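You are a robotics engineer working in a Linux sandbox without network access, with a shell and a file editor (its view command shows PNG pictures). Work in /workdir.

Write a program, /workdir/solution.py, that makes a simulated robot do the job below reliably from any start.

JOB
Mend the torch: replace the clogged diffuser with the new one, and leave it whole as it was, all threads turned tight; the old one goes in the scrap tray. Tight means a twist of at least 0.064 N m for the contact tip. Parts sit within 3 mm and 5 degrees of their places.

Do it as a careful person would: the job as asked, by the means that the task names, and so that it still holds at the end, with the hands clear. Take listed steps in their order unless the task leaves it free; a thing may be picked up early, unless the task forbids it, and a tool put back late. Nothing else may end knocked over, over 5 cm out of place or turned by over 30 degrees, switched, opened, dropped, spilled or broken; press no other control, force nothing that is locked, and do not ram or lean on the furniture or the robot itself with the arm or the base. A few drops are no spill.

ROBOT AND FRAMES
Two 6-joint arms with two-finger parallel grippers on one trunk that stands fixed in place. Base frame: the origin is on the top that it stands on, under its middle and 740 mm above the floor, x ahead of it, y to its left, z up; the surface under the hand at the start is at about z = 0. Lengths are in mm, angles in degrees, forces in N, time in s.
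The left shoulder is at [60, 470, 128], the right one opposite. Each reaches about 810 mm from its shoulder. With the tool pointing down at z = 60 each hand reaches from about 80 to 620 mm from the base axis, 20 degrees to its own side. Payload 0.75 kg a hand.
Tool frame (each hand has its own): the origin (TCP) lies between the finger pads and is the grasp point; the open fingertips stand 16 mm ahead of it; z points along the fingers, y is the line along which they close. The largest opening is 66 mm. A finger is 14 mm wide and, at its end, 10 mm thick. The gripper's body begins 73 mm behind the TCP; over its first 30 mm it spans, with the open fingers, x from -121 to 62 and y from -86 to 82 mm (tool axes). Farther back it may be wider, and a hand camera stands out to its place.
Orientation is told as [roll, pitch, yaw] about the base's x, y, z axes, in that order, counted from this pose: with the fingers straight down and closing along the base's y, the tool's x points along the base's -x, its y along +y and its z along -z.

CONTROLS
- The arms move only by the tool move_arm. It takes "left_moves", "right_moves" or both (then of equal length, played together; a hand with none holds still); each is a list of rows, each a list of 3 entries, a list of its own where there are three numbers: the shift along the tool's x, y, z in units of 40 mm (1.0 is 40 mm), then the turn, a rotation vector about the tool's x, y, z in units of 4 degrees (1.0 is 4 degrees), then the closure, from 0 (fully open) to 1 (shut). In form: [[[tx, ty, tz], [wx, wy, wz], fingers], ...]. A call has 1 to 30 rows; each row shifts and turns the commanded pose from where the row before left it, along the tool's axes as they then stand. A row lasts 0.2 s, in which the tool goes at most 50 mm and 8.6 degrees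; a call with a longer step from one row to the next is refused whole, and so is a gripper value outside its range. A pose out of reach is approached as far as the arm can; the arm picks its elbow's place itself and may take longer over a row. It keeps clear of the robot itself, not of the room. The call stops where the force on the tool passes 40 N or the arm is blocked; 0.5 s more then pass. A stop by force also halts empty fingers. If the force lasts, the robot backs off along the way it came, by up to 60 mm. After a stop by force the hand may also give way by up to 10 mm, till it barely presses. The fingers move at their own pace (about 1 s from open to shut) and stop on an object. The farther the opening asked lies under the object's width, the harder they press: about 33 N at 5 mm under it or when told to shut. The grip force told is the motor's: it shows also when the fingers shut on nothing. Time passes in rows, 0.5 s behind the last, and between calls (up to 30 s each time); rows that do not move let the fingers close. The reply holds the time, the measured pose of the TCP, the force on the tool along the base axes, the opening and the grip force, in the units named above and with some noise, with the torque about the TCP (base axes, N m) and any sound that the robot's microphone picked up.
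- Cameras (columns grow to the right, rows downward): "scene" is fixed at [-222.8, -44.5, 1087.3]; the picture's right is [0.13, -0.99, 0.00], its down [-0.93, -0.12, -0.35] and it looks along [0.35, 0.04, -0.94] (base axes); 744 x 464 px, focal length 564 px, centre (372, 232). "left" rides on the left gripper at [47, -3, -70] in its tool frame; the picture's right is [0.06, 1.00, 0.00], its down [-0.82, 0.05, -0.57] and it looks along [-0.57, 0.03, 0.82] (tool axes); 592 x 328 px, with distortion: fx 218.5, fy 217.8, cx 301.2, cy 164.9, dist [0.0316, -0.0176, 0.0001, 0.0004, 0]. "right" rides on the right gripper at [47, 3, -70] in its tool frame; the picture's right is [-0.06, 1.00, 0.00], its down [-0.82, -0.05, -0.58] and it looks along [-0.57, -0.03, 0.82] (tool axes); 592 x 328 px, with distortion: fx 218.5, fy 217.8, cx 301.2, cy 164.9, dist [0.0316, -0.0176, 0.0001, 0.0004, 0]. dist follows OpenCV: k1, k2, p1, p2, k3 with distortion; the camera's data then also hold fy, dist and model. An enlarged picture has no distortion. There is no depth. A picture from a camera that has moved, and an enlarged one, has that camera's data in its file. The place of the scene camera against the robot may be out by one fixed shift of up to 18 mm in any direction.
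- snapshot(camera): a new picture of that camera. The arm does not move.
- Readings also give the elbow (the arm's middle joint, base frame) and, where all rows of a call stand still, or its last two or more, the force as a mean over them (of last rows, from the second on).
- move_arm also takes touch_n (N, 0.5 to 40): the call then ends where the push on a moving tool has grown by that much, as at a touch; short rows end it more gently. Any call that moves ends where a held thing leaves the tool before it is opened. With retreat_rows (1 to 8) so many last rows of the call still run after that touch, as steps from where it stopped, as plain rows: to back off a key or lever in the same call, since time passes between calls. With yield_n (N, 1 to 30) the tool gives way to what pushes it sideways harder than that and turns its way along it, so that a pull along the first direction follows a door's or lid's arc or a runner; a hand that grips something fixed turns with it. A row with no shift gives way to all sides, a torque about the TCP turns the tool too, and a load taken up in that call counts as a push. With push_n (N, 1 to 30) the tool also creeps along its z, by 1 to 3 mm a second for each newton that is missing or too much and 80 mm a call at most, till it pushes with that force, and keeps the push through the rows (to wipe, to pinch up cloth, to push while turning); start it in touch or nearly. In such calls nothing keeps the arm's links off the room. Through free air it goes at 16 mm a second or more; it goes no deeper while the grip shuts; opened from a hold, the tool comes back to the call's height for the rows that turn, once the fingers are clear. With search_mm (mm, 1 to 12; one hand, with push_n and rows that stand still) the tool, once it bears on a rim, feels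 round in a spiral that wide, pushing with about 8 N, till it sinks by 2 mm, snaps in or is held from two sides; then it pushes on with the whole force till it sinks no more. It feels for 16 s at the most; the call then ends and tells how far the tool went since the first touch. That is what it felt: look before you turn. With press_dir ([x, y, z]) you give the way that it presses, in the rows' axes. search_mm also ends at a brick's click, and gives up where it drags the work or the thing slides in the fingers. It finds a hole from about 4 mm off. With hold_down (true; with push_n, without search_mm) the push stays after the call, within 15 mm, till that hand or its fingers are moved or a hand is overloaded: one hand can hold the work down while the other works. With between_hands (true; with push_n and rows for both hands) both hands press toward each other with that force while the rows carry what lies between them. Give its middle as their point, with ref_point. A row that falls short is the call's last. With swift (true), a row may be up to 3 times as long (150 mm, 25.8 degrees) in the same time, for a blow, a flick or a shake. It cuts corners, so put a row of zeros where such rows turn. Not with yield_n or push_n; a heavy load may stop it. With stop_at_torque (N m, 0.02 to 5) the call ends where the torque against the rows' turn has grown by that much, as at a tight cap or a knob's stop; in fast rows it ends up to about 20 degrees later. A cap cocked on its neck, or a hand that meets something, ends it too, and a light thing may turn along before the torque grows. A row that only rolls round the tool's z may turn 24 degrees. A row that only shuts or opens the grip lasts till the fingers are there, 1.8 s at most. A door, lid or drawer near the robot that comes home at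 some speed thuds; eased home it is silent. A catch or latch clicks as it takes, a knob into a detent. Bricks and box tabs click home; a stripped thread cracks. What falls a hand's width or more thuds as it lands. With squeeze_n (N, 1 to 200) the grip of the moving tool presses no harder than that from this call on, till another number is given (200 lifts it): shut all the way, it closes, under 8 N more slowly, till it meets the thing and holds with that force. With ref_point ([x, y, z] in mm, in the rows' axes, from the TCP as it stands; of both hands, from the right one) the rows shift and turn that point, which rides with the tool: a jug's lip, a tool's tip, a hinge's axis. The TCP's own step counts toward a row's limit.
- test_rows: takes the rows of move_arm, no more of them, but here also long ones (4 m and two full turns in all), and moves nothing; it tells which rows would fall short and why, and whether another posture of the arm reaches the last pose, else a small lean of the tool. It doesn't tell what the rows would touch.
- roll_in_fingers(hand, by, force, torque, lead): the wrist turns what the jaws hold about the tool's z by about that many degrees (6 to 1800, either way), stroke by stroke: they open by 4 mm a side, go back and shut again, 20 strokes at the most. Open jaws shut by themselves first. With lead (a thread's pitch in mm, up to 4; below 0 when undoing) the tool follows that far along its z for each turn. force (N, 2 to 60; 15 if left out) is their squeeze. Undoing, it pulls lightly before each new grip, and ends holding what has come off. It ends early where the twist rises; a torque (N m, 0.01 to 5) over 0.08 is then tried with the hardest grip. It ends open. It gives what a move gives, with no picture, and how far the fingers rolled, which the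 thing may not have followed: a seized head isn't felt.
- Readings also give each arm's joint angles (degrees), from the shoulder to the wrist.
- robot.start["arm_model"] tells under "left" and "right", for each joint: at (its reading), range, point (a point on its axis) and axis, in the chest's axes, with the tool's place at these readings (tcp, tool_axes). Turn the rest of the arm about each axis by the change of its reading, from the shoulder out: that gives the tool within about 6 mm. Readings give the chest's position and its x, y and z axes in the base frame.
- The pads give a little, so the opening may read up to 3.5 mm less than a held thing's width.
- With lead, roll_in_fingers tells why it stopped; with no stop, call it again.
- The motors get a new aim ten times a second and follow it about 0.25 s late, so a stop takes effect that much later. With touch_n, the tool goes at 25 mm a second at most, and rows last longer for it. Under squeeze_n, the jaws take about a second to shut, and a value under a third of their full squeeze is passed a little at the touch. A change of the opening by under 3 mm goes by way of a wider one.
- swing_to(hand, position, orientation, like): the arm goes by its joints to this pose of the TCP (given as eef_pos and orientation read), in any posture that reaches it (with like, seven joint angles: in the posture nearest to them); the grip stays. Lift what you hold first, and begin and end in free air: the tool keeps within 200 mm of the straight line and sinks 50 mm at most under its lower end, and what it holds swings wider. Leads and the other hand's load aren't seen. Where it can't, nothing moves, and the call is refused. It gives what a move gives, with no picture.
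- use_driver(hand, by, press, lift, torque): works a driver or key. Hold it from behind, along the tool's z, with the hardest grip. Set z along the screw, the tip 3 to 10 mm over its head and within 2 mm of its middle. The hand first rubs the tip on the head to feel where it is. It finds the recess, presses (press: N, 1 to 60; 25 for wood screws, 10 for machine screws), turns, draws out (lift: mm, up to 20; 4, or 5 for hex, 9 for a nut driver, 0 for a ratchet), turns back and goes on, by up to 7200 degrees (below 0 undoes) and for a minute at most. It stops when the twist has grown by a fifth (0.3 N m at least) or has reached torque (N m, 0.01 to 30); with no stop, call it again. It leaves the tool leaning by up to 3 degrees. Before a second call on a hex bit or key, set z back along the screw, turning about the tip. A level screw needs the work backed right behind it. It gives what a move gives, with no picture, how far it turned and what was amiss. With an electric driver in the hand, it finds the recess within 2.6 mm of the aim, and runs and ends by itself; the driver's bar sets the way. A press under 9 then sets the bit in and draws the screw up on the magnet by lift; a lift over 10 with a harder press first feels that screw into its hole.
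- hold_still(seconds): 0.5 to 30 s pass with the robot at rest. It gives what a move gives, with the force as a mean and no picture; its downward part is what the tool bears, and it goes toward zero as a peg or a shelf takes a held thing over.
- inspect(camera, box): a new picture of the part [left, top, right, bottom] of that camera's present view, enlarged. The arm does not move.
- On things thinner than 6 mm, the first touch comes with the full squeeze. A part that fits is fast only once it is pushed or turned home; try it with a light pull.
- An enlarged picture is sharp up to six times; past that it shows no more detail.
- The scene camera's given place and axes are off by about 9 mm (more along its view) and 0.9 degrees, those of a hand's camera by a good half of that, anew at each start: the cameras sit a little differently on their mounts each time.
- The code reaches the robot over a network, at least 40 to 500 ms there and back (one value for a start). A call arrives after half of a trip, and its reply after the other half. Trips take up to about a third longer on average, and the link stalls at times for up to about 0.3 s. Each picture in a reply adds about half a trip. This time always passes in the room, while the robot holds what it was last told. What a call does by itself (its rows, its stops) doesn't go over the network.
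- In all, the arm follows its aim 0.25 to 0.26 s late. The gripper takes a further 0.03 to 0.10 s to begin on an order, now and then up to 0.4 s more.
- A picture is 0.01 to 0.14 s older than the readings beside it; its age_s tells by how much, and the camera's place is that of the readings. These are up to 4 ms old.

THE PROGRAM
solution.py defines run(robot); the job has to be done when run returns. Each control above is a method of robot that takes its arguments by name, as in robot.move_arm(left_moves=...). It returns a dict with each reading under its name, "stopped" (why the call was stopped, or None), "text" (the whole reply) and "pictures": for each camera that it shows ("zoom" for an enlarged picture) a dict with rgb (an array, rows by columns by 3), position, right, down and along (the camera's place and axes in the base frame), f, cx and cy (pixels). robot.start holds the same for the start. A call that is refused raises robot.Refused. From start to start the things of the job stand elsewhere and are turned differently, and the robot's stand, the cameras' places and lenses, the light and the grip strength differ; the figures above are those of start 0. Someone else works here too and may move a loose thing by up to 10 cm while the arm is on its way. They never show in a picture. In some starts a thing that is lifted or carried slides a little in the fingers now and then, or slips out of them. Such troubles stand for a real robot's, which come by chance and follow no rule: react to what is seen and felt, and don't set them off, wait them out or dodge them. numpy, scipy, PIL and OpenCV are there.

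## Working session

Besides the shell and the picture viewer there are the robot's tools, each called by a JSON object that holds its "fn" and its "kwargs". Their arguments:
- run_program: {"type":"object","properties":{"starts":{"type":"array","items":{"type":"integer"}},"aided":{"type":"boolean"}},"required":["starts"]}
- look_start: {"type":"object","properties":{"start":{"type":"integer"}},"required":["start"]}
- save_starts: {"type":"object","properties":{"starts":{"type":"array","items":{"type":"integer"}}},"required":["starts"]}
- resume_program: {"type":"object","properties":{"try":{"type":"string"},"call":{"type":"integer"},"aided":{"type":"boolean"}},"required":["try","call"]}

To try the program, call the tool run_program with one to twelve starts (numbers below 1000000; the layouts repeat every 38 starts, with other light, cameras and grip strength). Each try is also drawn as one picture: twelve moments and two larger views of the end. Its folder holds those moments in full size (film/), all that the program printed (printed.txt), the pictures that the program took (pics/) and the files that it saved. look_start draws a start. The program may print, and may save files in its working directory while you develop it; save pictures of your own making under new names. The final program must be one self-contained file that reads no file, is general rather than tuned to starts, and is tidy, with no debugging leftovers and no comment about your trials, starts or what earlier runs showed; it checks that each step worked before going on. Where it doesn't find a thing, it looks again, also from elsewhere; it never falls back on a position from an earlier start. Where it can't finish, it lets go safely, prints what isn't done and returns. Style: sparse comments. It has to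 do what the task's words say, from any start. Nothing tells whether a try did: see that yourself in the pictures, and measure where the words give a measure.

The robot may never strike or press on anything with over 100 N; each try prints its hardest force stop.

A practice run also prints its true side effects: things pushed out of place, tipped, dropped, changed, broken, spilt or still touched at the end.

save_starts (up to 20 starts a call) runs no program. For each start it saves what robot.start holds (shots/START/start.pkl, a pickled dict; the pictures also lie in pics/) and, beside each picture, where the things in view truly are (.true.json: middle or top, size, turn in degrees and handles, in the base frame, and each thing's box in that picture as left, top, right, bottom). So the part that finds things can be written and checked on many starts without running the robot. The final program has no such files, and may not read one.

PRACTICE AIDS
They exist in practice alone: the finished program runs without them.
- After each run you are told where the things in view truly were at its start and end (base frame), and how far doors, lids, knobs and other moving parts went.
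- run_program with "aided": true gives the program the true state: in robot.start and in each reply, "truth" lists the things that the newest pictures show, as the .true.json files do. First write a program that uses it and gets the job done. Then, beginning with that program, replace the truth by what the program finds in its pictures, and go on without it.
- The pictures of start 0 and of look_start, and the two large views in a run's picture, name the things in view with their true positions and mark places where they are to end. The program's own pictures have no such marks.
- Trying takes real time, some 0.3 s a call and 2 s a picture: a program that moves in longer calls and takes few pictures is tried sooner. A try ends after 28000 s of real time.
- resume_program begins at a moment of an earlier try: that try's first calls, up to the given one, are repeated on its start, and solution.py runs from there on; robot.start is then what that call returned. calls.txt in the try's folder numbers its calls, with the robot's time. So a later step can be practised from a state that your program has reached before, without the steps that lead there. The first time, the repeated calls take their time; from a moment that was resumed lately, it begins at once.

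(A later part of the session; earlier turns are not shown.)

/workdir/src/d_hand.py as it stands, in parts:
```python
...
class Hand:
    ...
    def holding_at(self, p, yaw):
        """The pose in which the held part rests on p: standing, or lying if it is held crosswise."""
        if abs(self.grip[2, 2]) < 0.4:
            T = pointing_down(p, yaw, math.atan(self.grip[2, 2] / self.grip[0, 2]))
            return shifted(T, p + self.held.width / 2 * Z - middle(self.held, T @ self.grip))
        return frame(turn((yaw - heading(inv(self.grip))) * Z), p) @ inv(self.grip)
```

```bash
cd /workdir && cat src/e_room.py src/f_search.py src/g_bench.py
```

```text
# ---------------------------------------------------------------- keeping clear

def grid(xs, ys, zs, r):
    return [(x, y, z, r) for x in xs for y in ys for z in zs]


# Spheres (x, y, z, r) that fill the gripper's rails, motor, camera and wrist.
GRIPPER = np.array(grid((-20, 20), range(-76, 77, 19), (-83, -93), 10) + grid(range(-111, -30, 20), (-18, 18), (-83, -104, -125), 10)
                   + grid((35, 52), (-14, 14), (-75, -85), 10) + grid([0], [0], (-130, -165, -200), 42), float)
FINGER = np.array([(2, 5, 9, 7), (0, 8, -8, 11), (-3, 12, -28, 17), (-5, 16, -50, 24)], float)
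ELBOW_OUT, ROOMY = 512.0, 30.0


Solid = namedtuple("Solid", "distance corners")


def capsule(a, b, r):
    a, d = np.array(a, float), np.subtract(b, a)
    corners = [ring(end, unit(d), r, 10)[0] for end in (a - 0.6 * r * unit(d), b + 0.6 * r * unit(d))]
    return Solid(lambda P: norm(P - a - np.clip((P - a) @ d / (d @ d), 0, 1)[..., None] * d, axis=-1) - r, np.vstack(corners))


def slab(T, low, high):
    back = inv(T)

    def distance(P):
        P = apply(back, P)
        d = np.maximum(low - P, P - high)
        return norm(np.maximum(d, 0), axis=-1) + np.minimum(d.max(-1), 0)
    return Solid(distance, apply(T, list(product(*zip(low, high)))))


def box_solids(place, size):
    x, y, z = size
    return [slab(place, (-x / 2, -y / 2, 0), (x / 2, y / 2, z))]


def tray_solids(place):
    x, y, z = TRAY * [0.5, 0.5, 1]
    return [slab(place, (a, -y, 0), (a + 5, y, z)) for a in (-x, x - 5)] + [slab(place, (-x, a, 0), (x, a + 5, z)) for a in (-y, y - 5)]


def leaflet_solids(place):
    x, y, z = LEAFLET * [0.5, 0.5, 1]
    return [slab(place @ frame(turn(sign * math.atan2(y, z) * X), sign * y * Y), (-x - 5, -4, 0), (x + 5, 4, math.hypot(y, z) + 3))
            for sign in (1, -1)]


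def torch_solids(place):
    knee, axis = apply(place, KNEE), place[:3, :3] @ HANDLE
    return [slab(place, (-29, -44, 0), (149, 44, 14)), capsule(knee, knee + 50 * axis, 12), capsule(knee + 62 * axis, knee + 150 * axis, 19),
            capsule(knee + 90 * axis, knee + 106 * axis, 26), capsule(*apply(place, [(90, 0, 0), (90, 0, 50)]), 28)]


def part_solids(part, place):
    r = part.width / 2
    return [capsule(*apply(place, [r / 2 * Z, (part.length - r / 2) * Z]), r)]


def arm_solids(hand):
    T = hand.pose()
    joint, wrist = elbow(hand.side, hand.posture(T)), apply(T, -WRIST * Z)
    bars = [((0, 0, -WRIST), (0, 0, -90), 45), ((0, -62, -88), (0, 62, -88), 36), ((-95, 0, -102), (35, 0, -88), 42), ((0, 0, -60), (0, 0, 0), 50)]
    return [capsule(shoulder(hand.side), joint, 40), capsule(joint, wrist, 35)] + [capsule(*apply(T, [a, b]), r) for a, b, r in bars]


class Room:
    """The obstacles by name, and ways between them."""

    def __init__(self, hands):
        self.hands, self.random = hands, np.random.default_rng(1)
        self.solids = {"mast": [capsule((0, 0, 0), (0, 0, 50), 52), capsule((0, 0, 60), (-10, 0, 110), 36), capsule((0, 0, 90), (-169, 0, 577), 22)],
                       "bases": [capsule(shoulder(side) * [1, 1, 0], shoulder(side), 100) for side in (1, -1)]}

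    def obstacles(self, hand, without=()):
        solids = [solid for key, group in self.solids.items() if key not in without for solid in group]
        if hand and "other arm" not in without:
            solids += [solid for other in self.hands if other is not hand for solid in arm_solids(other)]
        return solids

    def gap_at(self, P, without=()):
        return np.min([solid.distance(P) for solid in self.obstacles(None, without)], 0)

    def clearances(self, hand, poses, without=(), opening=None):
        """For each pose, the least gap in mm to the room, the table and the arm's own limits."""
        ends = FINGER + [0, (hand.opening() if opening is None else opening) / 2, 0, 0]
        ends = np.vstack([ends, ends * [1, -1, 1, 1]])
        if hand.held:
            r = hand.held.width / 2
            ends = np.vstack([ends, np.c_[apply(hand.grip, np.linspace(r / 2 * Z, (hand.held.length - r / 2) * Z, 5)), np.full(5, r)]])
        spheres = np.vstack([GRIPPER, ends])
        radii, P, limits = np.r_[np.full(8, 30.0), spheres[:, 3]], [], []
        for T in poses:
            q = hand.posture(T)
            joint = elbow(hand.side, q)
            P.append(np.vstack([np.linspace(joint, apply(T, -WRIST * Z), 8), apply(T, spheres[:, :3])]))
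            limits.append(min(10 * min((q - LOWEST).min(), (HIGHEST - q).min()) / DEG, 2 * (ELBOW_OUT - abs(joint[1]))))
        P = np.array(P)
        gaps = P[..., 2].copy()
        gaps[:, -len(ends):] += 25
        for solid in self.obstacles(hand, without):
            gaps = np.minimum(gaps, solid.distance(P))
        return np.minimum((gaps - radii).min(1), limits)

    def route(self, hand, goal, without=()):
        """Poses that lead to the goal by straight moves, or None."""
        start = hand.pose()
        own = self.clearances(hand, [start, goal], without)

        def passable(A, B, margin):
            n = math.ceil(gap(A, B) / 12) + 1
            poses = [between(A, B, t) for t in np.linspace(0, 1, n)]
            P = np.array([T[:3, 3] for T in poses])
            near = [c - 2 + 0.2 * norm(P - T[:3, 3], axis=1) for c, T in zip(own, (start, goal))]
            return (self.clearances(hand, poses, without) >= np.minimum(np.minimum(*near), margin)).all()

        for margin, count in ((ROOMY, 0), (ROOMY, 40), (18, 60), (9, 100)):
            vias = self.vias(hand, start, goal, count)
            nodes = [start, goal] + [T for T, c in zip(vias, self.clearances(hand, vias, without)) if c > min(margin, own.min() - 2)]
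            cost, known = np.array([[gap(A, B) + 40 for B in nodes] for A in nodes]), set()
            for _ in range(120):
                lengths, before = dijkstra(cost, indices=0, return_predecessors=True)
                if not np.isfinite(lengths[1]):
                    break
                path = [1]
                while path[0]:
                    path.insert(0, before[path[0]])
                for a, b in zip(path, path[1:]):
                    if (a, b) not in known and not passable(nodes[a], nodes[b], margin):
                        cost[a, b] = cost[b, a] = 0
                        break
                    known.add((a, b))
                else:
                    return [nodes[i] for i in path[1:]]
        return None

    def vias(self, hand, start, goal, count):
        poses = [shifted(T, up * Z) for T in (start, goal) for up in (40, 90, 150, 210, 260)]
        if count:
            poses += [pointing_down(np.r_[T[:2, 3], z], hand.bearing(T[:3, 3]) + a * DEG, 10 * DEG) for T in (start, goal) for z in (160, 290) for a in (-80, 0, 80)]
        for _ in range(count):
            T = between(start, goal, self.random.choice([0, 1, self.random.random()]))
            p = T[:3, 3] + self.random.normal(0, 60, 3)
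            p[2] = self.random.uniform(max(p[2], 80), max(p[2], 330))
            yaw = self.random.choice([heading(T), hand.bearing(p)]) + self.random.normal(0, 20 * DEG)
            poses.append(frame(T[:3, :3], p) if self.random.random() < 0.5 else pointing_down(p, yaw, self.random.uniform(0, 25) * DEG))
        return poses

    def go(self, hand, goal, without=()):
        path = self.route(hand, goal, without)
        if path is None:
            raise Failed(f"the {hand.name} arm finds no clear way")
        for T in path:
            hand.move(T)


# ---------------------------------------------------------------- finding things

def blobs(mask, least=6):
    """The patches of a mask, largest first, as (centre, mask)."""
    count, labels, stats, centres = cv2.connectedComponentsWithStats(mask.astype(np.uint8))
    return [(centres[i], labels == i) for i in sorted(range(1, count), key=lambda i: -stats[i, 4])[:60] if stats[i, 4] >= least]


def standing(p, yaw=0.0):
    return frame(turn(yaw * Z), (p[0], p[1], 0))


def find_torch(view):
    """The whole torch's place in one picture, and how well it matches."""
    shape, tries = torch_shape([NOZZLE]), []
    for centre, _ in blobs(view.colour("blue"), 25)[:6]:
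        grip = view.point_at(centre, 62)
        poses = [inv(view.T) @ standing(grip, a * DEG) @ frame(p=-92 * X) for a in range(0, 360, 6)]
        tries += slide(view, shape, poses, 26, 2, 3)
    best, place = 0.0, None
    for _, T in sorted(tries, key=lambda e: -e[0])[:6]:
        fit = Fit(view, shape, T, spread(20, 5))
        if fit.count > 120 and fit.match > best:
            seen = view.T @ fit.T
            best, place = fit.match, standing(seen[:3, 3], math.atan2(seen[1, 0], seen[0, 0]))
    return best, place


def box_faces(size):
    x, y, z = np.diag(size)
    corner = -(x + y) / 2
    return [(corner + z, x, y), (corner, x, z), (corner + y, z, x), (corner, z, y), (corner + x, y, z)]


def leaflet_faces():
    x, y, z = np.diag(LEAFLET)
    return [(-(x + y) / 2, x, y / 2 + z), ((x + y) / 2, -x, z - y / 2)]


def find_body(views, colour, faces, near=None, reach=150):
    """The place on the table at which a convex body's outline holds most of its colour, or None."""
    random = np.random.default_rng(2)
    P, N = [], []
    total = sum(norm(np.cross(u, v)) for _, u, v in faces)
    for corner, u, v in faces:
        i = np.arange(round(360 * norm(np.cross(u, v)) / total))[:, None] + 0.5
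        P.append(corner + i / len(i) * u + (i * 0.618034 % 1) * v)
        N.append(np.tile(np.cross(u, v) / len(i), (len(i), 1)))
    P, N = np.vstack(P), np.vstack(N)
    seeds, weights = [], []
    for view in views:
        own = view.colour(colour)
        weights.append(np.select([own, view.colour("green"), view.colour("black") | (view.covered > 0)], [1, -1, 0], -0.3))
        pixels = np.argwhere(own)[:, ::-1]
        for uv in pixels[random.integers(len(pixels), size=1500 // len(views))] if len(pixels) else []:
            p, yaw = P[random.integers(len(P))], random.uniform(0, math.pi)
            seeds.append(np.r_[(view.point_at(uv, p[2]) - turn(yaw * Z) @ p)[:2], yaw])

    def evidence(tries):
        """For each try, the solid angle over all pictures that speaks for it, and the one that was seen at all."""
        c, s, zero = np.cos(tries[:, 2:]), np.sin(tries[:, 2:]), np.zeros((len(tries), 1))
        points, normals = (np.stack([c * A[:, 0] - s * A[:, 1], s * A[:, 0] + c * A[:, 1], zero + A[:, 2]], -1) for A in (P, N))
        points[..., :2] += tries[:, None, :2]
        speaks, seen = 0, 0
        for view, weight in zip(views, weights):
            back = view.T[:3, 3] - points
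            uv = view.project(points)
            angle = np.maximum((normals * back).sum(-1), 0) / norm(back, axis=-1) ** 3 * ((uv > 0) & (uv < view.size - 1)).all(-1)
            i = np.clip(np.rint(uv), 0, view.size - 1).astype(int)
            w = weight[i[..., 1], i[..., 0]]
            speaks, seen = speaks + (angle * w).sum(1), seen + (angle * (w != 0)).sum(1)
        return speaks, seen

    centre, reach = (np.array([100.0, 0]), 560) if near is None else (near[:2], reach)
    tries = np.array([seed for seed in seeds if norm(seed[:2] - centre) < reach])
    if len(tries) == 0:
        return None
    for scale in np.geomspace(1, 0.05, 10):
        best = tries[np.argsort(-evidence(tries)[0])[:12]]
        tries = np.vstack([best, np.repeat(best, 16, 0) + random.normal(0, scale, (16 * len(best), 3)) * [norm(P, axis=1).mean() / 4, norm(P, axis=1).mean() / 4, 0.25]])
    speaks, seen = evidence(best[:1])
    enough = seen[0] > 0.2 * total / min(norm(view.T[:3, 3] - np.r_[best[0, :2], 0]) for view in views) ** 2 / 2
    return standing(best[0], best[0, 2]) if enough and speaks[0] > 0.3 * seen[0] else None


def white_specks(view):
    """Where small white things stand alone on the table."""
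    found, green = [], view.colour("green")
    for centre, mask in blobs(cv2.morphologyEx(view.colour("white").astype(np.uint8), cv2.MORPH_CLOSE, np.ones((3, 3))), 4):
        p = view.point_at(centre, 18)
        scale = view.f / apply(inv(view.T), p)[2]
        disc = cv2.dilate(mask.astype(np.uint8), np.ones((2 * int(12 * scale) + 3,) * 2)) > 0
        if 50 < mask.sum() / scale ** 2 < 700 and green[disc & ~mask].mean() > 0.45:
            found.append(p * [1, 1, 0])
    return found


# ---------------------------------------------------------------- what is on the bench

BODIES = {"tray": ("red", box_faces(TRAY), tray_solids), "block": ("wood", box_faces(BLOCK), lambda place: box_solids(place, BLOCK)),
          "leaflet": ("white", leaflet_faces(), leaflet_solids)}


class Bench:
    """Finds the things, and keeps the room's obstacles in step with them."""

    def __init__(self, hands, room):
        self.hands, self.room = hands, room
        self.torch, self.fitted, self.places, self.views = None, [], {}, []

    def axis(self, height):
        return apply(self.torch, height * Z)

    def set_fitted(self, parts):
        self.fitted = parts
        top = max([POST_TOP] + [part.seat + part.length for part in parts])
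        self.room.solids["post"] = [capsule(self.axis(95), self.axis(top - 8), 13)]

    def note(self, thing, place):
        self.places[thing] = place
        if place is None:
            self.room.solids.pop(thing, None)
        else:
            self.room.solids[thing] = BODIES[thing][2](place) if thing in BODIES else part_solids(thing, place)

    def outlooks(self, hand, x=120.0):
        """Take the hand to places high over its half of the bench, one after the other."""
        for y, yaw, lean in ((225, 80, -12), (120, 85, 0), (140, 45, 0), (140, 125, 0)):
            pose = pointing_down((x, -y * hand.side, 312), yaw * hand.side * DEG, lean * DEG)
            if self.room.clearances(hand, [pose])[0] > 10:
                self.room.go(hand, pose)
                hand.play([], 2)
                yield

    def outlooks_at(self, hand, p):
        """Take the hand to places from which it sees round the point p."""
        for a, height in ((0, 230), (50, 290), (-50, 290)):
            yaw = hand.bearing(p) + a * DEG
            pose = pointing_down(np.r_[p[:2], height] - 70 * turn(yaw * Z) @ X, yaw)
            if self.room.clearances(hand, [pose])[0] > 15:
                self.room.go(hand, pose)
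                hand.play([], 2)
                yield

    def tour(self, hand, x):
        views = []
        for _ in self.outlooks(hand, x):
            if hand.mount is hand.told_mount:
                hand.calibrate()
            views.append(hand.look())
        self.stand_by(hand)
        return views

    def stand_by(self, hand):
        self.room.go(hand, pointing_down((250, -290 * hand.side, 325), 45 * hand.side * DEG))

    def survey(self):
        self.room.solids["unseen"] = [slab(frame(), (-400, -340, 0), (600, 340, 262))]
        seen, best = {hand: [] for hand in self.hands}, (0, None)
        for hand in self.hands:
            if abs(hand.pose()[1, 3]) < 280:
                self.stand_by(hand)
        for x in (120.0, 200.0, 70.0):
            for hand in self.hands:
                views = self.tour(hand, x)
                seen[hand] += views
                if best[0] < 0.85:
                    best = max([best] + [find_torch(view) for view in views[:2]], key=lambda found: found[0])
            if best[0] > 0.72 and all(hand.mount is not hand.told_mount for hand in self.hands) and self.register(seen, best[1]):
                self.views = [view for views in seen.values() for view in views]
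                for name, (colour, faces, _) in BODIES.items():
                    self.note(name, find_body(self.views, colour, faces))
                self.note(NEW, self.new_diffuser_in(self.views))
                if self.places["tray"] is not None and self.places[NEW] is not None:
                    del self.room.solids["unseen"]
                    return
        raise Failed("the torch, the scrap tray or the new diffuser was not found")

    def register(self, seen, torch):
        """Tie both arms to the torch, and put the torch where they agree that it is."""
        for hand, views in seen.items():
            hand.errors, hand.doubt = np.zeros(10), np.diag(FIRST_DOUBT ** 2)
            if not any([hand.learn(view, torch_shape([NOZZLE]), torch, True) for view in views]):
                return False
        mean = np.mean([hand.errors for hand in self.hands], 0)
        back = inv(standing(mean[6:8], mean[9]))
        for hand, views in seen.items():
            hand.errors[6:] = np.r_[apply(back, hand.errors[6:9]), hand.errors[9] - mean[9]]
            for view in views:
                hand.locate_camera(view)
        self.torch = back @ torch
        self.room.solids["torch"] = torch_solids(self.torch)
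        self.set_fitted([OLD, TIP, NOZZLE])
        return True

    def new_diffuser_in(self, views):
        """The white speck on which most pictures agree."""
        specks = np.array([p for view in views for p in white_specks(view) if self.room.gap_at(p + 8 * Z, (NEW, "unseen")) > 6]).reshape(-1, 3)
        agree = norm(specks[:, None] - specks, axis=2) < 10
        if len(specks) == 0 or agree.sum(1).max() < 2:
            return None
        return standing(specks[agree[agree.sum(1).argmax()]].mean(0))

    def bare_table(self, points):
        """How far round each point the table was seen bare."""
        cells = np.stack(np.meshgrid(np.arange(-400, 600, 5.0), np.arange(-500, 500, 5.0), [0.0], indexing="ij"), -1)[:, :, 0]
        bare = np.zeros(cells.shape[:2], bool)
        for view in self.views:
            uv = view.project(cells)
            i = np.clip(np.rint(uv), 0, view.size - 1).astype(int)
            bare |= view.shows(uv) & view.colour("green")[i[..., 1], i[..., 0]]
        room = 5 * cv2.distanceTransform(cv2.medianBlur(np.pad(bare.astype(np.uint8), 1), 3), cv2.DIST_L2, 5)
        i = np.clip(np.rint((np.array(points)[:, :2] - cells[0, 0, :2]) / 5).astype(int) + 1, 0, len(room) - 1)
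        return room[i[:, 0], i[:, 1]]

    def ground(self, p):
        """The point of the table, or of the tray's floor or the torch's plate, under p."""
        for place, low, high, height in ((self.places["tray"], -TRAY / 2, TRAY / 2, 4), (self.torch, (-29, -44), (149, 44), 8)):
            local = apply(inv(place), p)[:2]
            if (local > low[:2]).all() and (local < high[:2]).all():
                return np.r_[p[:2], height]
        return np.r_[p[:2], 0]

    def in_tray(self, p):
        return self.ground(p)[2] == 4

    def find_tray(self, hand):
        place = find_body([hand.look()], *BODIES["tray"][:2], self.places["tray"][:3, 3])
        if place is not None:
            self.note("tray", place)
        return place is not None

    def strays(self, hand, part):
        """Points at which the hand sees something on the table that is not accounted for."""
        view = hand.look()
        marked = {NEW: "white", TIP: "copper", NOZZLE: "white", OLD: "brown"}[part]
        own, green, plain = view.colour(marked), view.colour("green"), view.colour("green") | view.colour("red")
        table = np.zeros_like(view.covered)
        if green.any():
            cv2.fillConvexPoly(table, cv2.convexHull(cv2.findNonZero(cv2.erode(green.astype(np.uint8), np.ones((2, 2))))), 1)
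        for solid in self.room.obstacles(hand, (part, "torch", "unseen")):
            view.cover(apply(inv(view.T), solid.corners), 1)
        free = (table > 0) & (view.covered == 0)
        for solid in self.room.solids["torch"]:
            view.cover(apply(inv(view.T), solid.corners), 1)
        odd = cv2.morphologyEx(((table > 0) & (view.covered == 0) & ~plain).astype(np.uint8), cv2.MORPH_CLOSE, np.ones((3, 3)))
        points = []
        for mask in (odd, own & free):
            for centre, patch in blobs(mask, 5):
                p = view.point_at(centre, part.length / 2 if part is NOZZLE else 10)
                area = patch.sum() * (apply(inv(view.T), p)[2] / view.f) ** 2
                if 30 < area < 3 * part.length * part.width and all(norm(p - other) > 15 for other in points):
                    points.append(p)
        return points

    def find(self, hand, part, near):
        """Whether the hand, from where it is, finds a loose part."""
        points = sorted(self.strays(hand, part), key=lambda p: norm(p - near) + 300 * (self.ground(p)[2] > 4))
        for p in points[:8]:
            bearings = [None] * (part is not TIP) + list(np.arange(0, 360 if part in (TIP, NOZZLE) else 180, 12) * DEG)
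            place = hand.spot(part, [resting(part, self.ground(p), a) for a in bearings], 8 + part.length / 3)
            if place is not None:
                self.note(part, resting(part, self.ground(middle(part, place)), foot_bearing(place)))
                return True
        return False

    def sight(self, hand):
        shape = torch_shape(self.fitted)
        if not (hand.sight(shape, self.torch) or hand.sight(shape, self.torch, True)):
            raise Failed(f"the {hand.name} hand lost sight of the torch")

    def height_over_seat(self, hand, part):
        """How far a part on the torch stands over its seat, as seen; None if it is not seen there."""
        shape, place = part_shape(part), shifted(self.torch, part.seat * Z)
        view = hand.look(apply(inv(hand.pose()) @ place, shape.hull()), 20)
        zoom = view.f / hand.lens.f
        fits = [Fit(view, shape, inv(view.T) @ shifted(place, up * Z), spread([0.2, 0.2, 4], 0.3), (2 * zoom, zoom, 3, 2, 1.4, 1))
                for up in range(0, 22, 3)]
        fit = max(fits, key=lambda f: f.match)
        return (view.T @ fit.T)[2, 3] - place[2, 3] if fit.match > 0.55 else None
```

```bash
cd /workdir && cat src/h_plan.py src/i_job.py
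```

```text
# ---------------------------------------------------------------- choosing poses

def grasps(hand, part, place, to_fit):
    """Ways to take a loose part, as (penalty, the part's place, pose); to_fit asks for a hold in which it can be stood up."""
    if upright(place):
        foot = place[:3, 3]
        return [(abs(a) / 16 + abs(lean) / 3 + up, place, pointing_down(foot + (part.grip + up) * Z, hand.bearing(foot) + a * DEG, lean * DEG))
                for lean in (0, 12, 24, 36, -12) for a in range(-150, 151, 10) for up in (0, 6)]
    centre, ways = middle(part, place), []
    ground = centre - part.width / 2 * Z
    for toward in foot_bearing(place) + np.array([0, math.pi] if part in (OLD, NEW) else [0]):
        place = resting(part, ground, toward)
        point = apply(place, part.slant_grip * Z) if to_fit else centre
        for a, lean, penalty in ((0, 45, 0), (0, 38, 3), (180, -30, 6)) if to_fit else ((0, 0, 0), (180, 0, 0), (0, 15, 5), (180, 15, 5)):
            pose = pointing_down(point, toward + a * DEG, lean * DEG)
            ways.append((penalty, place, backed(pose, (17 - part.width / 2) / math.cos(lean * DEG))))
    return ways


class Planner:
    def __init__(self, room, bench):
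        self.room, self.bench = room, bench

    def roomiest(self, hand, options, without, opening):
        """Of options (penalty, result, poses), the result whose poses have most room for least penalty, and that room."""
        best = (-np.inf, None, -np.inf)
        for penalty, result, poses in sorted(options, key=lambda option: option[0]):
            if ROOMY - penalty <= best[0]:
                break
            room = self.room.clearances(hand, poses, without + ("other arm",), opening).min()
            if min(room, ROOMY) - penalty > best[0]:
                best = (min(room, ROOMY) - penalty, result, room)
        return best[1:]

    def heading_at_torch(self, hand, pose_at, rise, opening, sweep=0.0):
        """The heading from which the hand can rise, and turn anticlockwise by sweep, most freely; and its room."""
        natural, turns = hand.bearing(self.bench.axis(0)), np.linspace(-sweep / 2, sweep / 2, 9 if sweep else 1)
        options = [(5 * abs(a), natural + a - sweep / 2, [shifted(pose_at(natural + a + t), up * Z) for t in turns for up in (0, rise / 2, rise)])
                   for a in np.arange(-170, 171, 10) * DEG]
        return self.roomiest(hand, options, ("post",), opening)

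    def strokes(self, hand, pose_at):
        """The heading at the strokes' clockwise end, and their sweep: two flats of the hexagon, or one where room is short."""
        for sweep in (120 * DEG, 60 * DEG):
            yaw, room = self.heading_at_torch(hand, pose_at, 36, TIP.opening, sweep)
            if room > 18:
                break
        return yaw, sweep

    def grasp(self, hand, part, place, to_fit=True):
        options = [(penalty, (place, pose), [backed(pose, back) for back in (0, 30, 65)]) for penalty, place, pose in grasps(hand, part, place, to_fit)]
        return self.roomiest(hand, options, (part,), part.opening)

    def put_down(self, hand, p, without=(), wanted=lambda yaw: 0.0):
        natural = hand.bearing(p)
        options = [(abs(a) * 4 + wanted(natural + a), natural + a, [hand.holding_at(p + up * Z, natural + a) for up in (0, 45, 90)])
                   for a in np.arange(-165, 166, 15) * DEG]
        return self.roomiest(hand, options, without, hand.held.opening)

    def free_spot(self, hand, taker):
        """A point of the table and a heading at which to put the held part so that taker can pick it up well."""
        part, bench = hand.held, self.bench
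        spots = np.array([(x, y, 0.0) for x in range(-140, 361, 20) for y in range(-300, 301, 20)])
        others = [place[:3, 3] for thing, place in bench.places.items() if place is not None and thing not in BODIES] + [bench.axis(0)]
        apart = np.min([norm(spots - p, axis=1) for p in others], 0)
        awkward = sum(np.maximum(np.abs(norm((spots - shoulder(h.side))[:, :2], axis=1) - 380) - 70, 0) for h in {hand, taker})
        bare = np.minimum(bench.bare_table(spots), self.room.gap_at(spots + 10 * Z))
        merit = np.minimum(bare, 90) + 0.3 * np.minimum(apart, 200) - 0.4 * awkward - 0.04 * norm(spots - bench.axis(0), axis=1) - 999 * (bare < 30)
        best = (2, None)
        for p in spots[np.argsort(-merit)[:30]]:
            def outward(yaw):
                toward = foot_bearing(hand.holding_at(p, yaw) @ hand.grip)
                return 0.0 if toward is None else 20 * abs(wrap(toward - taker.bearing(p)))
            yaw, room = self.put_down(hand, p, (), outward)
            if room > best[0]:
                room = min(room, self.grasp(taker, part, resting(part, p, foot_bearing(hand.holding_at(p, yaw) @ hand.grip)))[1])
                best = max(best, (room, (p, yaw)), key=lambda e: e[0])
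            if best[0] > 22:
                break
        if best[1] is None:
            raise Failed(f"there is no free place for the {part.name}")
        return best[1]

    def waiting_pose(self, hand, work):
        """A pose that leaves the other hand room at the given points."""
        spots = [shoulder(hand.side) * [1, 1, 0] + 290 * turn(a * hand.side * DEG * Z) @ X + z * Z for a in range(15, 146, 10) for z in (140, 220, 315)]
        poses = [pointing_down(p, hand.bearing(p)) for p in spots]
        apart = np.array([min(norm((p - w)[:2]) for w in work) for p in spots])
        score = 2 * np.minimum(self.room.clearances(hand, poses), 35) + np.minimum(apart, 285) - 0.1 * norm(spots - hand.pose()[:3, 3], axis=1)
        if hand.held:
            score += 0.7 * np.minimum(self.bench.bare_table(spots), 80) - 0.15 * np.array(spots)[:, 2]
        return poses[np.argmax(score)]


# ---------------------------------------------------------------- the job

TIGHT = 0.2  # N m as read at the wrist: the least twist asked for, with the joint's friction and a margin


class Job:
    def __init__(self, robot):
        self.hands = [Hand(robot, name) for name in SIDES]
        self.room = Room(self.hands)
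        self.bench = Bench(self.hands, self.room)
        self.plan = Planner(self.room, self.bench)

    def other(self, hand):
        return self.hands[self.hands[0] is hand]

    def make_way(self, hand, *work):
        """Take the hand away from the torch and from these points, unless it is away already."""
        work = [self.bench.axis(0), *work]
        if min(norm((hand.pose()[:3, 3] - p)[:2]) for p in work) < 250:
            self.room.go(hand, self.plan.waiting_pose(hand, work))

    def rise(self, hand):
        """Back out along the fingers, as far as there is room."""
        poses = [backed(hand.pose(), back) for back in (0, 25, 50, 75)]
        rooms = self.room.clearances(hand, poses, ("post", NOZZLE, TIP, OLD, NEW))
        hand.nudge(poses[int(np.cumprod(rooms >= min(rooms[0] - 3, 10)).sum()) - 1][:3, 3] - poses[0][:3, 3], speed=12)

    def release(self, hand, part):
        hand.open_to(part.opening)
        hand.nudge(-(part.length - part.grip + 45) * hand.pose()[:3, 2], speed=12)

    def grip(self, hand, part, place):
        if abs(hand.shut() - (part.width - 0.5)) > 3:
            self.release(hand, part)
            raise Lost(part)
        hand.take(part, place)

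    def check_grip(self, hand):
        part = hand.held
        if hand.check_grip() is None and hand.play([], 2) and hand.check_grip() is None:
            raise Failed(f"the {part.name} is not seen in the fingers")

    # loose parts

    def search(self, hand, part, near):
        """Find a part that was moved or has fallen."""
        bench = self.bench
        bench.note(part, None)
        if not hand.held:
            hand.open_to(FULL_OPENING)
        self.rise(hand)
        if norm((near - bench.axis(0))[:2]) < 30 and part not in bench.fitted:
            bench.sight(hand)
            if bench.height_over_seat(hand, part) is not None:
                return bench.set_fitted(bench.fitted + [part])
        self.room.solids["unseen"] = [slab(frame(), (-400, -400, 0), (600, 400, 60))]
        try:
            for looker in (hand, self.other(hand)):
                self.make_way(self.other(looker))
                for _ in chain(bench.outlooks_at(looker, near), bench.outlooks(looker), bench.outlooks(looker, 200.0), bench.outlooks(looker, 50.0)):
                    if bench.find(looker, part, near):
                        return
        finally:
            del self.room.solids["unseen"]
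        raise Failed(f"the {part.name} is nowhere to be seen")

    def pick(self, hand, part, place, grasp):
        self.make_way(self.other(hand), place[:3, 3])
        hand.open_to(part.opening)
        relative, planned = inv(place) @ grasp, middle(part, place)
        over = part.length - part.grip if upright(place) else 0
        self.room.go(hand, backed(grasp, 65 + over))
        for back, level in ((32 + over, 2.0), (0 if upright(place) else 6, 0.8), (None, 1.0)):
            place = hand.spot(part, [place], 6 if back is None else 14)
            if place is None:
                raise Lost(part)
            if norm(middle(part, place) - planned) > 12:
                self.bench.note(part, place)
                return self.rise(hand)
            if back is not None:
                hand.move(backed(place @ relative, back), 15)
                hand.settle(backed(place @ relative, back), level, 2.5 * level)
        if upright(place):
            hand.settle(place @ relative, 1.0, 2.5)
        else:
            hand.lower(place @ relative, 1.5, 2.0)
        self.grip(hand, part, place)
        self.bench.note(part, None)
        hand.nudge(12 * Z - 35 * hand.pose()[:3, 2], speed=12)
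        self.check_grip(hand)

    def fetch(self, hand, part, to_fit=True):
        """Get a loose part into this hand; one that lies awkwardly is first moved."""
        for _ in range(5):
            if hand.held is part:
                return self.check_grip(hand)
            place = self.bench.places.get(part)
            if place is None:
                raise Lost(part)
            way, room = self.plan.grasp(hand, part, place, to_fit)
            helpers = [(*self.plan.grasp(h, part, place, False), h) for h in self.hands if not h.held] if room < 4 else []
            other_way, other_room, helper = max(helpers, key=lambda e: e[1], default=(None, -np.inf, None))
            if max(room, other_room) < 0:
                raise Failed(f"there is no room to pick up the {part.name}")
            if room + 2 > other_room:
                self.pick(hand, part, *way)
            else:
                self.pick(helper, part, *other_way)
                if helper.held:
                    self.put_aside(helper, hand)
        raise Failed(f"the {part.name} could not be picked up")

    def set_down(self, hand, p, yaw):
        part = hand.held
        self.make_way(self.other(hand), p)
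        self.room.go(hand, hand.holding_at(p + 45 * Z, yaw))
        self.check_grip(hand)
        hand.move(hand.holding_at(p + 12 * Z, yaw), 15)
        hand.settle(hand.holding_at(p + 9 * Z, yaw), 2, 4, 1)
        hand.lower(hand.holding_at(p, yaw), 2.0, 6.0, 0.0)
        place = hand.pose() @ hand.grip
        place = resting(part, np.r_[middle(part, place)[:2], p[2]], foot_bearing(place))
        self.bench.note(part, place)
        self.release(hand, part)
        place = hand.spot(part, [place], 10)
        if place is None:
            raise Lost(part)
        self.bench.note(part, place)

    def put_aside(self, hand, taker):
        self.set_down(hand, *self.plan.free_spot(hand, taker))

    def over_tray(self, hand):
        """Bring the held part over the tray, wherever that now is; gives the point and heading for it."""
        for height in (170, 170, 170, 90, 90, 90):
            p = self.bench.places["tray"][:3, 3] + 4 * Z
            yaw, room = self.plan.put_down(hand, p)
            self.make_way(self.other(hand), p)
            self.room.go(hand, hand.holding_at(p + height * Z, yaw))
            if not self.bench.find_tray(hand) and not any(self.bench.find_tray(hand) for _ in self.bench.outlooks(hand)):
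                raise Failed("the scrap tray is not seen")
            if height < 100 and room > 0 and norm((self.bench.places["tray"][:3, 3] - p)[:2]) < 12:
                return self.bench.places["tray"][:3, 3] + 4 * Z, yaw
        raise Failed("the scrap tray cannot be reached")

    # at the torch

    def reach_down(self, hand, part, height, yaw):
        """Bring the open fingers round a part whose foot is at that height on the torch."""
        grasp = pointing_down(self.bench.axis(height + part.grip), yaw)
        above = backed(grasp, part.length - part.grip + 36)
        self.make_way(self.other(hand))
        hand.open_to(part.opening)
        self.room.go(hand, above)
        self.bench.sight(hand)
        hand.settle(above, 1.2, 5)
        hand.move(grasp, 15)
        hand.settle(grasp, 1.2)
        self.bench.sight(hand)
        hand.settle(grasp, 0.8)

    def grip_on_torch(self, hand, part, height, rise):
        yaw, _ = self.plan.heading_at_torch(hand, lambda a: pointing_down(self.bench.axis(height + part.grip), a), rise, part.opening)
        self.reach_down(hand, part, height, yaw)
        self.grip(hand, part, shifted(self.bench.torch, height * Z))
        return yaw

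    def lift_off(self, hand, part):
        self.bench.set_fitted([p for p in self.bench.fitted if p is not part])
        hand.nudge((part.mouth + 24 - hand.foot()[2]) * Z, speed=9)
        self.check_grip(hand)

    def insert(self, hand, end, yaw, force):
        """Thread the held part onto the torch till its foot is at the height end."""
        def at(height, aside=0):
            return hand.holding_at(self.bench.axis(height) + aside, yaw)

        mouth = hand.held.mouth
        self.make_way(self.other(hand))
        self.room.go(hand, at(mouth + 30))
        for aside in [0, 0] + [1.1 * turn(a * DEG * Z) @ X for a in (0, 180, 90, 270)]:
            self.bench.sight(hand)
            self.check_grip(hand)
            hand.move(at(mouth + 9), 10)
            hand.settle(at(mouth + 7), 1, 3, 0.6)
            self.bench.sight(hand)
            hand.settle(at(mouth + 5, aside), 0.4, 3, 0.8)
            if hand.lower(at(end, aside), force) < 2:
                return
            hand.move(at(mouth + 18), 8)
        raise Failed(f"the {hand.held.name} does not go on")

    def height_over_seat(self, hand, part):
        self.bench.sight(hand)
        height = self.bench.height_over_seat(hand, part)
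        if height is None:
            self.bench.set_fitted([p for p in self.bench.fitted if p is not part])
            raise Lost(part)
        return height

    def slip_on(self, hand, part, force):
        bench = self.bench
        if part not in bench.fitted:
            self.fetch(hand, part)
            yaw, _ = self.plan.heading_at_torch(hand, lambda a: hand.holding_at(bench.axis(part.seat), a), part.mouth - part.seat + 20, part.opening)
            self.insert(hand, part.seat, yaw, force)
            bench.set_fitted(bench.fitted + [part])
            self.release(hand, part)
        for _ in range(3):
            height = self.height_over_seat(hand, part)
            if height < 2:
                return
            yaw = self.grip_on_torch(hand, part, part.seat + height, 40)
            hand.lower(hand.holding_at(bench.axis(part.seat), yaw), force + 5)
            self.release(hand, part)
        raise Failed(f"the {part.name} does not go home")

    # the thread

    def comes_free(self, hand):
        before = hand.reading()[2, 3]
        hand.nudge(10 * Z, speed=5, rest=2)
        if hand.reading()[2, 3] - before > 3:
            return True
        hand.nudge(-10 * Z)
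        return False

    def on_tip(self, yaw, out=0.0):
        return pointing_down(self.bench.axis(TIP.seat + TIP.grip + out), yaw)

    def regrip_tip(self, hand, yaw, out):
        hand.settle(self.on_tip(yaw, float(np.clip(out, 0, THREAD))), 1.2, 2.0, 1.5)
        if not 9 < hand.shut() < 15:
            self.release(hand, TIP)
            raise Failed("the fingers missed the contact tip")

    def unscrew(self, hand):
        yaw, sweep = self.plan.strokes(hand, self.on_tip)
        self.reach_down(hand, TIP, TIP.seat, yaw)
        for out in np.arange(0, 2 * THREAD, PITCH * sweep / (2 * math.pi)):
            self.regrip_tip(hand, yaw, out)
            hand.roll(sweep, rest=1)
            before = hand.pose()[2, 3]
            if self.comes_free(hand):
                hand.take(TIP, shifted(self.bench.torch, (TIP.seat + THREAD + hand.pose()[2, 3] - before) * Z))
                return self.lift_off(hand, TIP)
            hand.open_to(TIP.opening)
            hand.roll(-sweep)
        self.release(hand, TIP)
        raise Failed("the contact tip does not come out")

    def start_thread(self, hand):
        yaw, sweep = self.plan.strokes(hand, lambda a: hand.holding_at(self.bench.axis(TIP.seat + THREAD), a))
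        for _ in range(3):
            self.insert(hand, TIP.seat + THREAD, yaw + sweep, 4.0)
            hand.roll(-sweep, rest=1)
            if not self.comes_free(hand):
                self.bench.set_fitted(self.bench.fitted + [TIP])
                return self.release(hand, TIP)
            hand.nudge(25 * Z)
        raise Failed("the contact tip's thread does not take")

    def screw_home(self, hand):
        yaw, sweep = self.plan.strokes(hand, self.on_tip)
        start = self.height_over_seat(hand, TIP)
        self.reach_down(hand, TIP, TIP.seat + start, yaw + sweep)
        for out in np.arange(start, start - 1.6 * THREAD, -PITCH * sweep / (2 * math.pi)):
            self.regrip_tip(hand, yaw + sweep, out)
            if not hand.roll(-sweep, 10 * DEG, stop_at_torque=0.1) and self.tighten(hand):
                self.release(hand, TIP)
                if self.height_over_seat(hand, TIP) > 2:
                    raise Failed("the contact tip binds before it is home")
                return
            hand.open_to(TIP.opening)
            hand.roll(wrap(yaw + sweep / 2 - heading(hand.pose())) + sweep / 2)
        self.release(hand, TIP)
        raise Failed("the contact tip does not get tight")

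    def tighten(self, hand):
        """Turn on by small steps until the thread stands fast against the wrist."""
        for _ in range(16):
            hand.roll(-1.5 * DEG, rest=3)
            if hand.torque() > TIGHT and hand.play([], 4) and hand.torque() > TIGHT:
                return True
        return False

    # the steps, each of which can be taken up again where it broke off

    def take_off_nozzle(self, hand):
        if NOZZLE in self.bench.fitted:
            self.grip_on_torch(hand, NOZZLE, NOZZLE.seat, 90)
            self.lift_off(hand, NOZZLE)
        if hand.held:
            self.put_aside(hand, hand)

    def take_out_tip(self, hand):
        if TIP in self.bench.fitted:
            self.unscrew(hand)
        self.make_way(hand, self.bench.places[NEW][:3, 3])

    def scrap_old(self, hand):
        bench = self.bench
        if OLD in bench.fitted:
            self.grip_on_torch(hand, OLD, OLD.seat, 45)
            self.lift_off(hand, OLD)
        elif hand.held is not OLD and bench.places.get(OLD) is not None and bench.in_tray(middle(OLD, bench.places[OLD])):
            return
        self.fetch(hand, OLD, False)
        self.set_down(hand, *self.over_tray(hand))

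    def screw_in_tip(self, hand):
        if TIP not in self.bench.fitted:
            hand.play([], 1)
            self.fetch(hand, TIP)
            self.start_thread(hand)
        self.screw_home(hand)

    def persist(self, hand, step):
        lost = None
        for attempts_left in range(5, -1, -1):
            try:
                if lost:
                    place, seeker = self.bench.places.get(lost.part), lost.hand or hand
                    self.search(seeker, lost.part, seeker.pose()[:3, 3] if place is None else place[:3, 3])
                    lost = None
                return step(hand)
            except Failed as trouble:
                if not attempts_left:
                    raise
                if isinstance(trouble, Lost):
                    lost = trouble
                else:
                    self.rise(hand)

    def let_go(self):
        for hand in self.hands:
            try:
                if hand.held:
                    self.put_aside(hand, hand)
            except Failed as trouble:
                print(trouble)
            if not hand.held:
                hand.open_to(FULL_OPENING)
                self.rise(hand)

    def mend(self):
        self.bench.survey()
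        tray = self.bench.places["tray"][:3, 3]
        near, far = sorted(self.hands, key=lambda hand: norm(shoulder(hand.side) - tray))
        steps = [("nozzle off", far, self.take_off_nozzle),
                 ("contact tip out", far, self.take_out_tip),
                 ("clogged diffuser into the tray", near, self.scrap_old),
                 ("new diffuser on", near, lambda hand: self.slip_on(hand, NEW, 5.0)),
                 ("contact tip in and tight", far, self.screw_in_tip),
                 ("nozzle on", far, lambda hand: self.slip_on(hand, NOZZLE, 18.0)),
                 ("hands clear", far, self.make_way)]
        for i, (_, hand, step) in enumerate(steps):
            try:
                self.persist(hand, step)
            except Failed as trouble:
                print(f"Stopped because {trouble}. Not done: {', '.join(name for name, _, _ in steps[i:])}.")
                return self.let_go()
        print("The torch is mended.")


def run(robot):
    Job(robot).mend()
```

```bash
cd /workdir && cat dev/dbg.py dev/e0.py dev/build.sh dev/brief.sh dev/out.sh dev/show.py
```

```text
import pickle, functools
np.set_printoptions(precision=1, suppress=True, linewidth=250)
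REPLAY = None
class Rec:
    def __init__(s, robot):
        s.robot = robot; s.start = robot.start; s.Refused = robot.Refused; s.log = []; s.tag = None; s.old = []; s.last = robot.start
        if REPLAY:
            s.start, log = pickle.load(open('/workdir/runs/%s/log.pkl' % REPLAY[0], 'rb')); s.old = log[:REPLAY[1]]
        DBG['rec'] = s; s.truth = {}
    def __getattr__(s, name):
        def call(**kw):
            if len(s.log) < len(s.old):
                e = s.old[len(s.log)]; assert e[0] == name, (len(s.log), e[0], name); r = e[3]
                if len(s.log) + 1 == len(s.old): print('=== LIVE')
            else: r = getattr(s.robot, name)(**kw)
            s.log.append((name, kw, s.tag, r)); s.last = r
            for t in r.get('truth', []):
                if 'centre' in t: s.truth[t['name'][:3]] = t
            if name == 'move_arm' and extra(r): print('  ' * DBG['depth'] + '#%d' % len(s.log), extra(r))
            return r
        return call
    def save(s):
        pickle.dump((s.start, s.log), open('log.pkl', 'wb'))
DBG = dict(depth=0, fits=[], rec=None, save=True)
def truth(r, names=('new', 'con', 'ste', 'clo')):
    return ' '.join('%s%s/%d' % (t['name'][:3], [int(v) for v in t['centre']], t['tilt']) for t in r.get('truth', []) if 'centre' in t and t['name'][:3] in names).replace(', ', ',')
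def extra(r):
    return [l[:110] for l in r['text'].split('\n') if not any(l.startswith(k) for k in ('left_','right_','chest','t:','left joints','right joints'))]
def state(h):
    T = h.pose()
    return '%s %s yaw %.0f tilt %s sup %.1f tz %.2f w %.1f%s' % (h.name[0], T[:3,3], math.degrees(heading(T)), np.degrees(T[:2,2]), h.support(), h.torque(), h.opening(), ' foot %s' % h.foot() if h.held else '')
def st(tag, h): print('#%d' % len(h.robot.log), tag, state(h))
def overlay(view, shape, fit, name):
    im = cv2.convertScaleAbs(view.img, alpha=1.2); im[view.covered > 0] = im[view.covered > 0] // 2 + np.uint8([0, 0, 30])
    if fit is not None:
        for u in shape.project(view, fit.T)[2]:
            if abs(u).max() < 2000: cv2.circle(im, (int(u[0]*16), int(u[1]*16)), 12, (255,255,0), -1, cv2.LINE_AA, 4)
    cv2.imwrite(name, im[..., ::-1])
_fit_init = Fit.__init__
def _fit(self, view, shape, *a, **k):
    _fit_init(self, view, shape, *a, **k); DBG['fits'].append((view, shape, self))
Fit.__init__ = _fit
def short(v):
    if isinstance(v, Hand): return v.name[0]
    if isinstance(v, Part): return v.name
    if isinstance(v, np.ndarray): return '%s@%.0f' % (v[:3,3], math.degrees(heading(v)) if v[2,2] < -0.3 else math.degrees(math.atan2(v[1,0], v[0,0]))) + ('/%.0f' % math.degrees(math.acos(min(1, abs(v[2,2])))) if abs(v[2,2]) < .999 else '') if v.shape == (4,4) else str(v)
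    if isinstance(v, (float, np.floating)): return '%.2f' % v
    if isinstance(v, (tuple, list)): return '(' + ','.join(short(x) for x in v[:6]) + ')'
    if isinstance(v, (bool, np.bool_, int, str, type(None))): return str(v)
    return '.'
def trace(cls, names, enter=False):
    for name in names.split():
        if not hasattr(cls, name): continue
        def make(f, name):
            @functools.wraps(f)
            def g(self, *a, **k):
                rec = DBG['rec']; pad = '  ' * DBG['depth']; n0 = len(rec.log) if rec else 0
                if enter: print(pad + '#%d > %s(%s) t=%.0f' % (n0, name, ','.join(short(x) for x in a), max([h.reply['t'] for h in getattr(self, 'hands', [self])])))
                DBG['depth'] += 1; DBG['fits'] = []
                try: r = f(self, *a, **k)
                except Exception as e: print(pad + '#%d %s raised %r' % (len(rec.log), name, e)); raise
                finally: DBG['depth'] -= 1
                if not enter:
                    h = self if isinstance(self, Hand) else next((x for x in a if isinstance(x, Hand)), None); m = ''
                    if DBG['fits']:
                        v, sh, fit = max(DBG['fits'], key=lambda e: e[2].match); m = 'm%.2f/%d ' % (fit.match, fit.count); DBG['fits'] = []
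                        if DBG['save']: overlay(v, sh, fit, 'o%03d.jpg' % len(rec.log))
                        m += truth(rec.last)
                    if name == 'check_grip' and h.held: m += ' grip %s %s' % (h.grip[:3,3], np.degrees(h.grip[:2,2]))
                    print(pad + '#%d %s%s = %s | %s %s' % (len(rec.log), name, '(%s)' % ','.join(short(x) for x in a) if name == 'note' else '', short(r), state(h) if h and name not in QUIET else '', m))
                return r
            return g
        setattr(cls, name, make(getattr(cls, name), name))
QUIET = ('note', 'route', 'heading_at_torch', 'grasp', 'free_spot', 'check_grip', 'calibrate', 'height_over_seat', 'strays', 'find')
trace(Hand, 'sight spot check_grip calibrate lower')
trace(Room, 'route'); trace(Bench, 'note height_over_seat strays'); trace(Bench, 'survey find', True)
trace(Job, 'take_off_nozzle take_out_tip scrap_old slip_on screw_in_tip search pick set_down insert screw_home let_go', True)
trace(Planner, 'heading_at_torch grasp free_spot'); trace(Job, 'grip tighten comes_free')

#!/bin/bash
cd /workdir
if [ -n "$1" ]; then cat src/*.py dev/dbg.py dev/runexp.py "$1" > solution.py; else cat src/*.py > solution.py; fi
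if [ -n "$2" ]; then echo "REPLAY = ('$(basename $(ls -d runs/$2* | head -1))', $3)" >> solution.py; fi
cat src/*.py dev/dbg.py > dev/sol.py
python3 -m py_compile solution.py
#!/bin/bash
# one-screen summary of the runs with this prefix
for d in /workdir/runs/$1*; do echo "== $(basename $d) $(grep -E '^#[0-9]+ > ' $d/out.txt | tail -1)"; grep -E "raised|\['|Error|not done|height_over|tighten|lower" $d/out.txt | grep -v -E "heard: (pop|snap)'\]|torque grew" | sed -e 's/^ *//' -e 's/ new\[.*//' | cut -c1-${W:-130} | head -${N:-14}; done
#!/bin/bash
# print the live part of the last run's prints
f=$(ls -d /workdir/runs/${1:-}* | tail -1)/out.txt; echo $f
if grep -q '=== LIVE' $f; then sed -n '/=== LIVE/,$p' $f; else cat $f; fi | cut -c1-${W:-230}
import sys,glob; sys.path.insert(0,'/workdir/dev')
from util import *
# usage: show.py RUN|- cols width call|oNNN ...
run=sorted(glob.glob('/workdir/runs/*'))[-1] if sys.argv[1]=='-' else sorted(glob.glob('/workdir/runs/'+sys.argv[1]+'*'))[0]
start,log=pickle.load(open(run+'/log.pkl','rb'))
def get(a):
    if a.isdigit(): return list(log[int(a)-1][3]['pictures'].values())[0]['rgb']
    if a in start['pictures']: return start['pictures'][a]['rgb']
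    return run+'/'+a+'.jpg'
sheet([get(a) for a in sys.argv[4:]],int(sys.argv[2]),'/workdir/pics/t.png',int(sys.argv[3]))
```

```bash
cd /workdir && sed -i 's|T = pointing_down(p, yaw, math.atan(self.grip\[2, 2\] / self.grip\[0, 2\]))|T = pointing_down(p, yaw, -math.atan(self.grip[2, 2] / self.grip[0, 2]))|' src/d_hand.py && grep -n "math.atan(self.grip" src/d_hand.py && cat dev/runexp.py && dev/build.sh dev/e0.py && echo built
```

```text
284:            T = pointing_down(p, yaw, -math.atan(self.grip[2, 2] / self.grip[0, 2]))
main = run
def exp(robot): main(robot)
def run(robot):
    import sys, traceback
    robot = Rec(robot); out = sys.stdout; sys.stdout = open('out.txt', 'w')
    try: exp(robot)
    except Exception as e: traceback.print_exc(file=sys.stdout); out.write('EXC %r\n' % e)
    finally: robot.save(); sys.stdout.close(); sys.stdout = out
built
```

{"fn": "run_program", "kwargs": {"starts": [1,5,15], "aided": true}}

```text
start 1: the program ran to its end; ended at 902 s after 561 calls; force stops 0; side effects: none; picture: runs/025_start1/film.png
truly, at the start (base frame, mm): steel gas nozzle middle [145.0, -10.0, 163.0], turned -90.0 degrees; scrap tray top [165.0, -270.0, 4.0], turned -90.0 degrees; leaflet middle [378.0, -52.0, 133.0], turned -84.0 degrees; scrap tray middle [165.0, -270.0, 15.0], turned -90.0 degrees; tip block middle [165.0, -140.0, 8.0], turned -90.0 degrees
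truly, at the end (base frame, mm): new diffuser middle [145.0, -10.0, 156.0], turned 129.0 degrees; contact tip middle [145.0, -10.0, 179.0], turned -81.0 degrees; steel gas nozzle middle [145.0, -10.0, 163.0], turned -15.0 degrees; clogged diffuser middle [164.0, -265.0, 15.0], turned -104.0 degrees; scrap tray top [165.0, -270.0, 4.0], turned -90.0 degrees; scrap tray middle [165.0, -270.0, 15.0], turned -90.0 degrees; tip block middle [165.0, -140.0, 8.0], turned -90.0 degrees; leaflet middle [378.0, -52.0, 133.0], turned -84.0 degrees

start 5: the program ran to its end; ended at 641 s after 456 calls; force stops 0; side effects: none; picture: runs/025_start5/film.png
truly, at the start (base frame, mm): new diffuser middle [192.0, 221.0, 11.0], turned 175.0 degrees; steel gas nozzle middle [105.0, -40.0, 163.0], turned 90.0 degrees; scrap tray top [85.0, 220.0, 4.0], turned 90.0 degrees; scrap tray middle [85.0, 220.0, 15.0], turned 90.0 degrees
truly, at the end (base frame, mm): contact tip middle [105.0, -40.0, 179.0], turned -157.0 degrees; steel gas nozzle middle [105.0, -39.0, 163.0], turned 94.0 degrees; clogged diffuser middle [83.0, 220.0, 15.0], turned 15.0 degrees; scrap tray top [85.0, 220.0, 4.0], turned 90.0 degrees; scrap tray middle [85.0, 220.0, 15.0], turned 90.0 degrees; leaflet middle [-205.0, -136.0, 133.0], turned 104.0 degrees; tip block middle [85.0, 90.0, 8.0], turned 90.0 degrees

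start 15: the program ran to its end; ended at 617 s after 449 calls; force stops 0; side effects: none; picture: runs/025_start15/film.png
truly, at the start (base frame, mm): steel gas nozzle middle [145.0, -10.0, 163.0], turned -90.0 degrees; scrap tray top [165.0, -270.0, 4.0], turned -90.0 degrees; scrap tray middle [165.0, -270.0, 15.0], turned -90.0 degrees; tip block middle [165.0, -140.0, 8.0], turned -90.0 degrees; leaflet middle [417.0, 117.0, 133.0], turned -74.0 degrees
truly, at the end (base frame, mm): new diffuser middle [145.0, -10.0, 156.0], turned 30.0 degrees; contact tip middle [145.0, -10.0, 179.0], turned -82.0 degrees; steel gas nozzle middle [145.0, -11.0, 163.0], turned -93.0 degrees; clogged diffuser middle [163.0, -268.0, 15.0], turned 27.0 degrees; scrap tray top [165.0, -270.0, 4.0], turned -90.0 degrees; scrap tray middle [165.0, -270.0, 15.0], turned -90.0 degrees; tip block middle [165.0, -140.0, 8.0], turned -90.0 degrees; leaflet middle [417.0, 117.0, 133.0], turned -74.0 degrees
```

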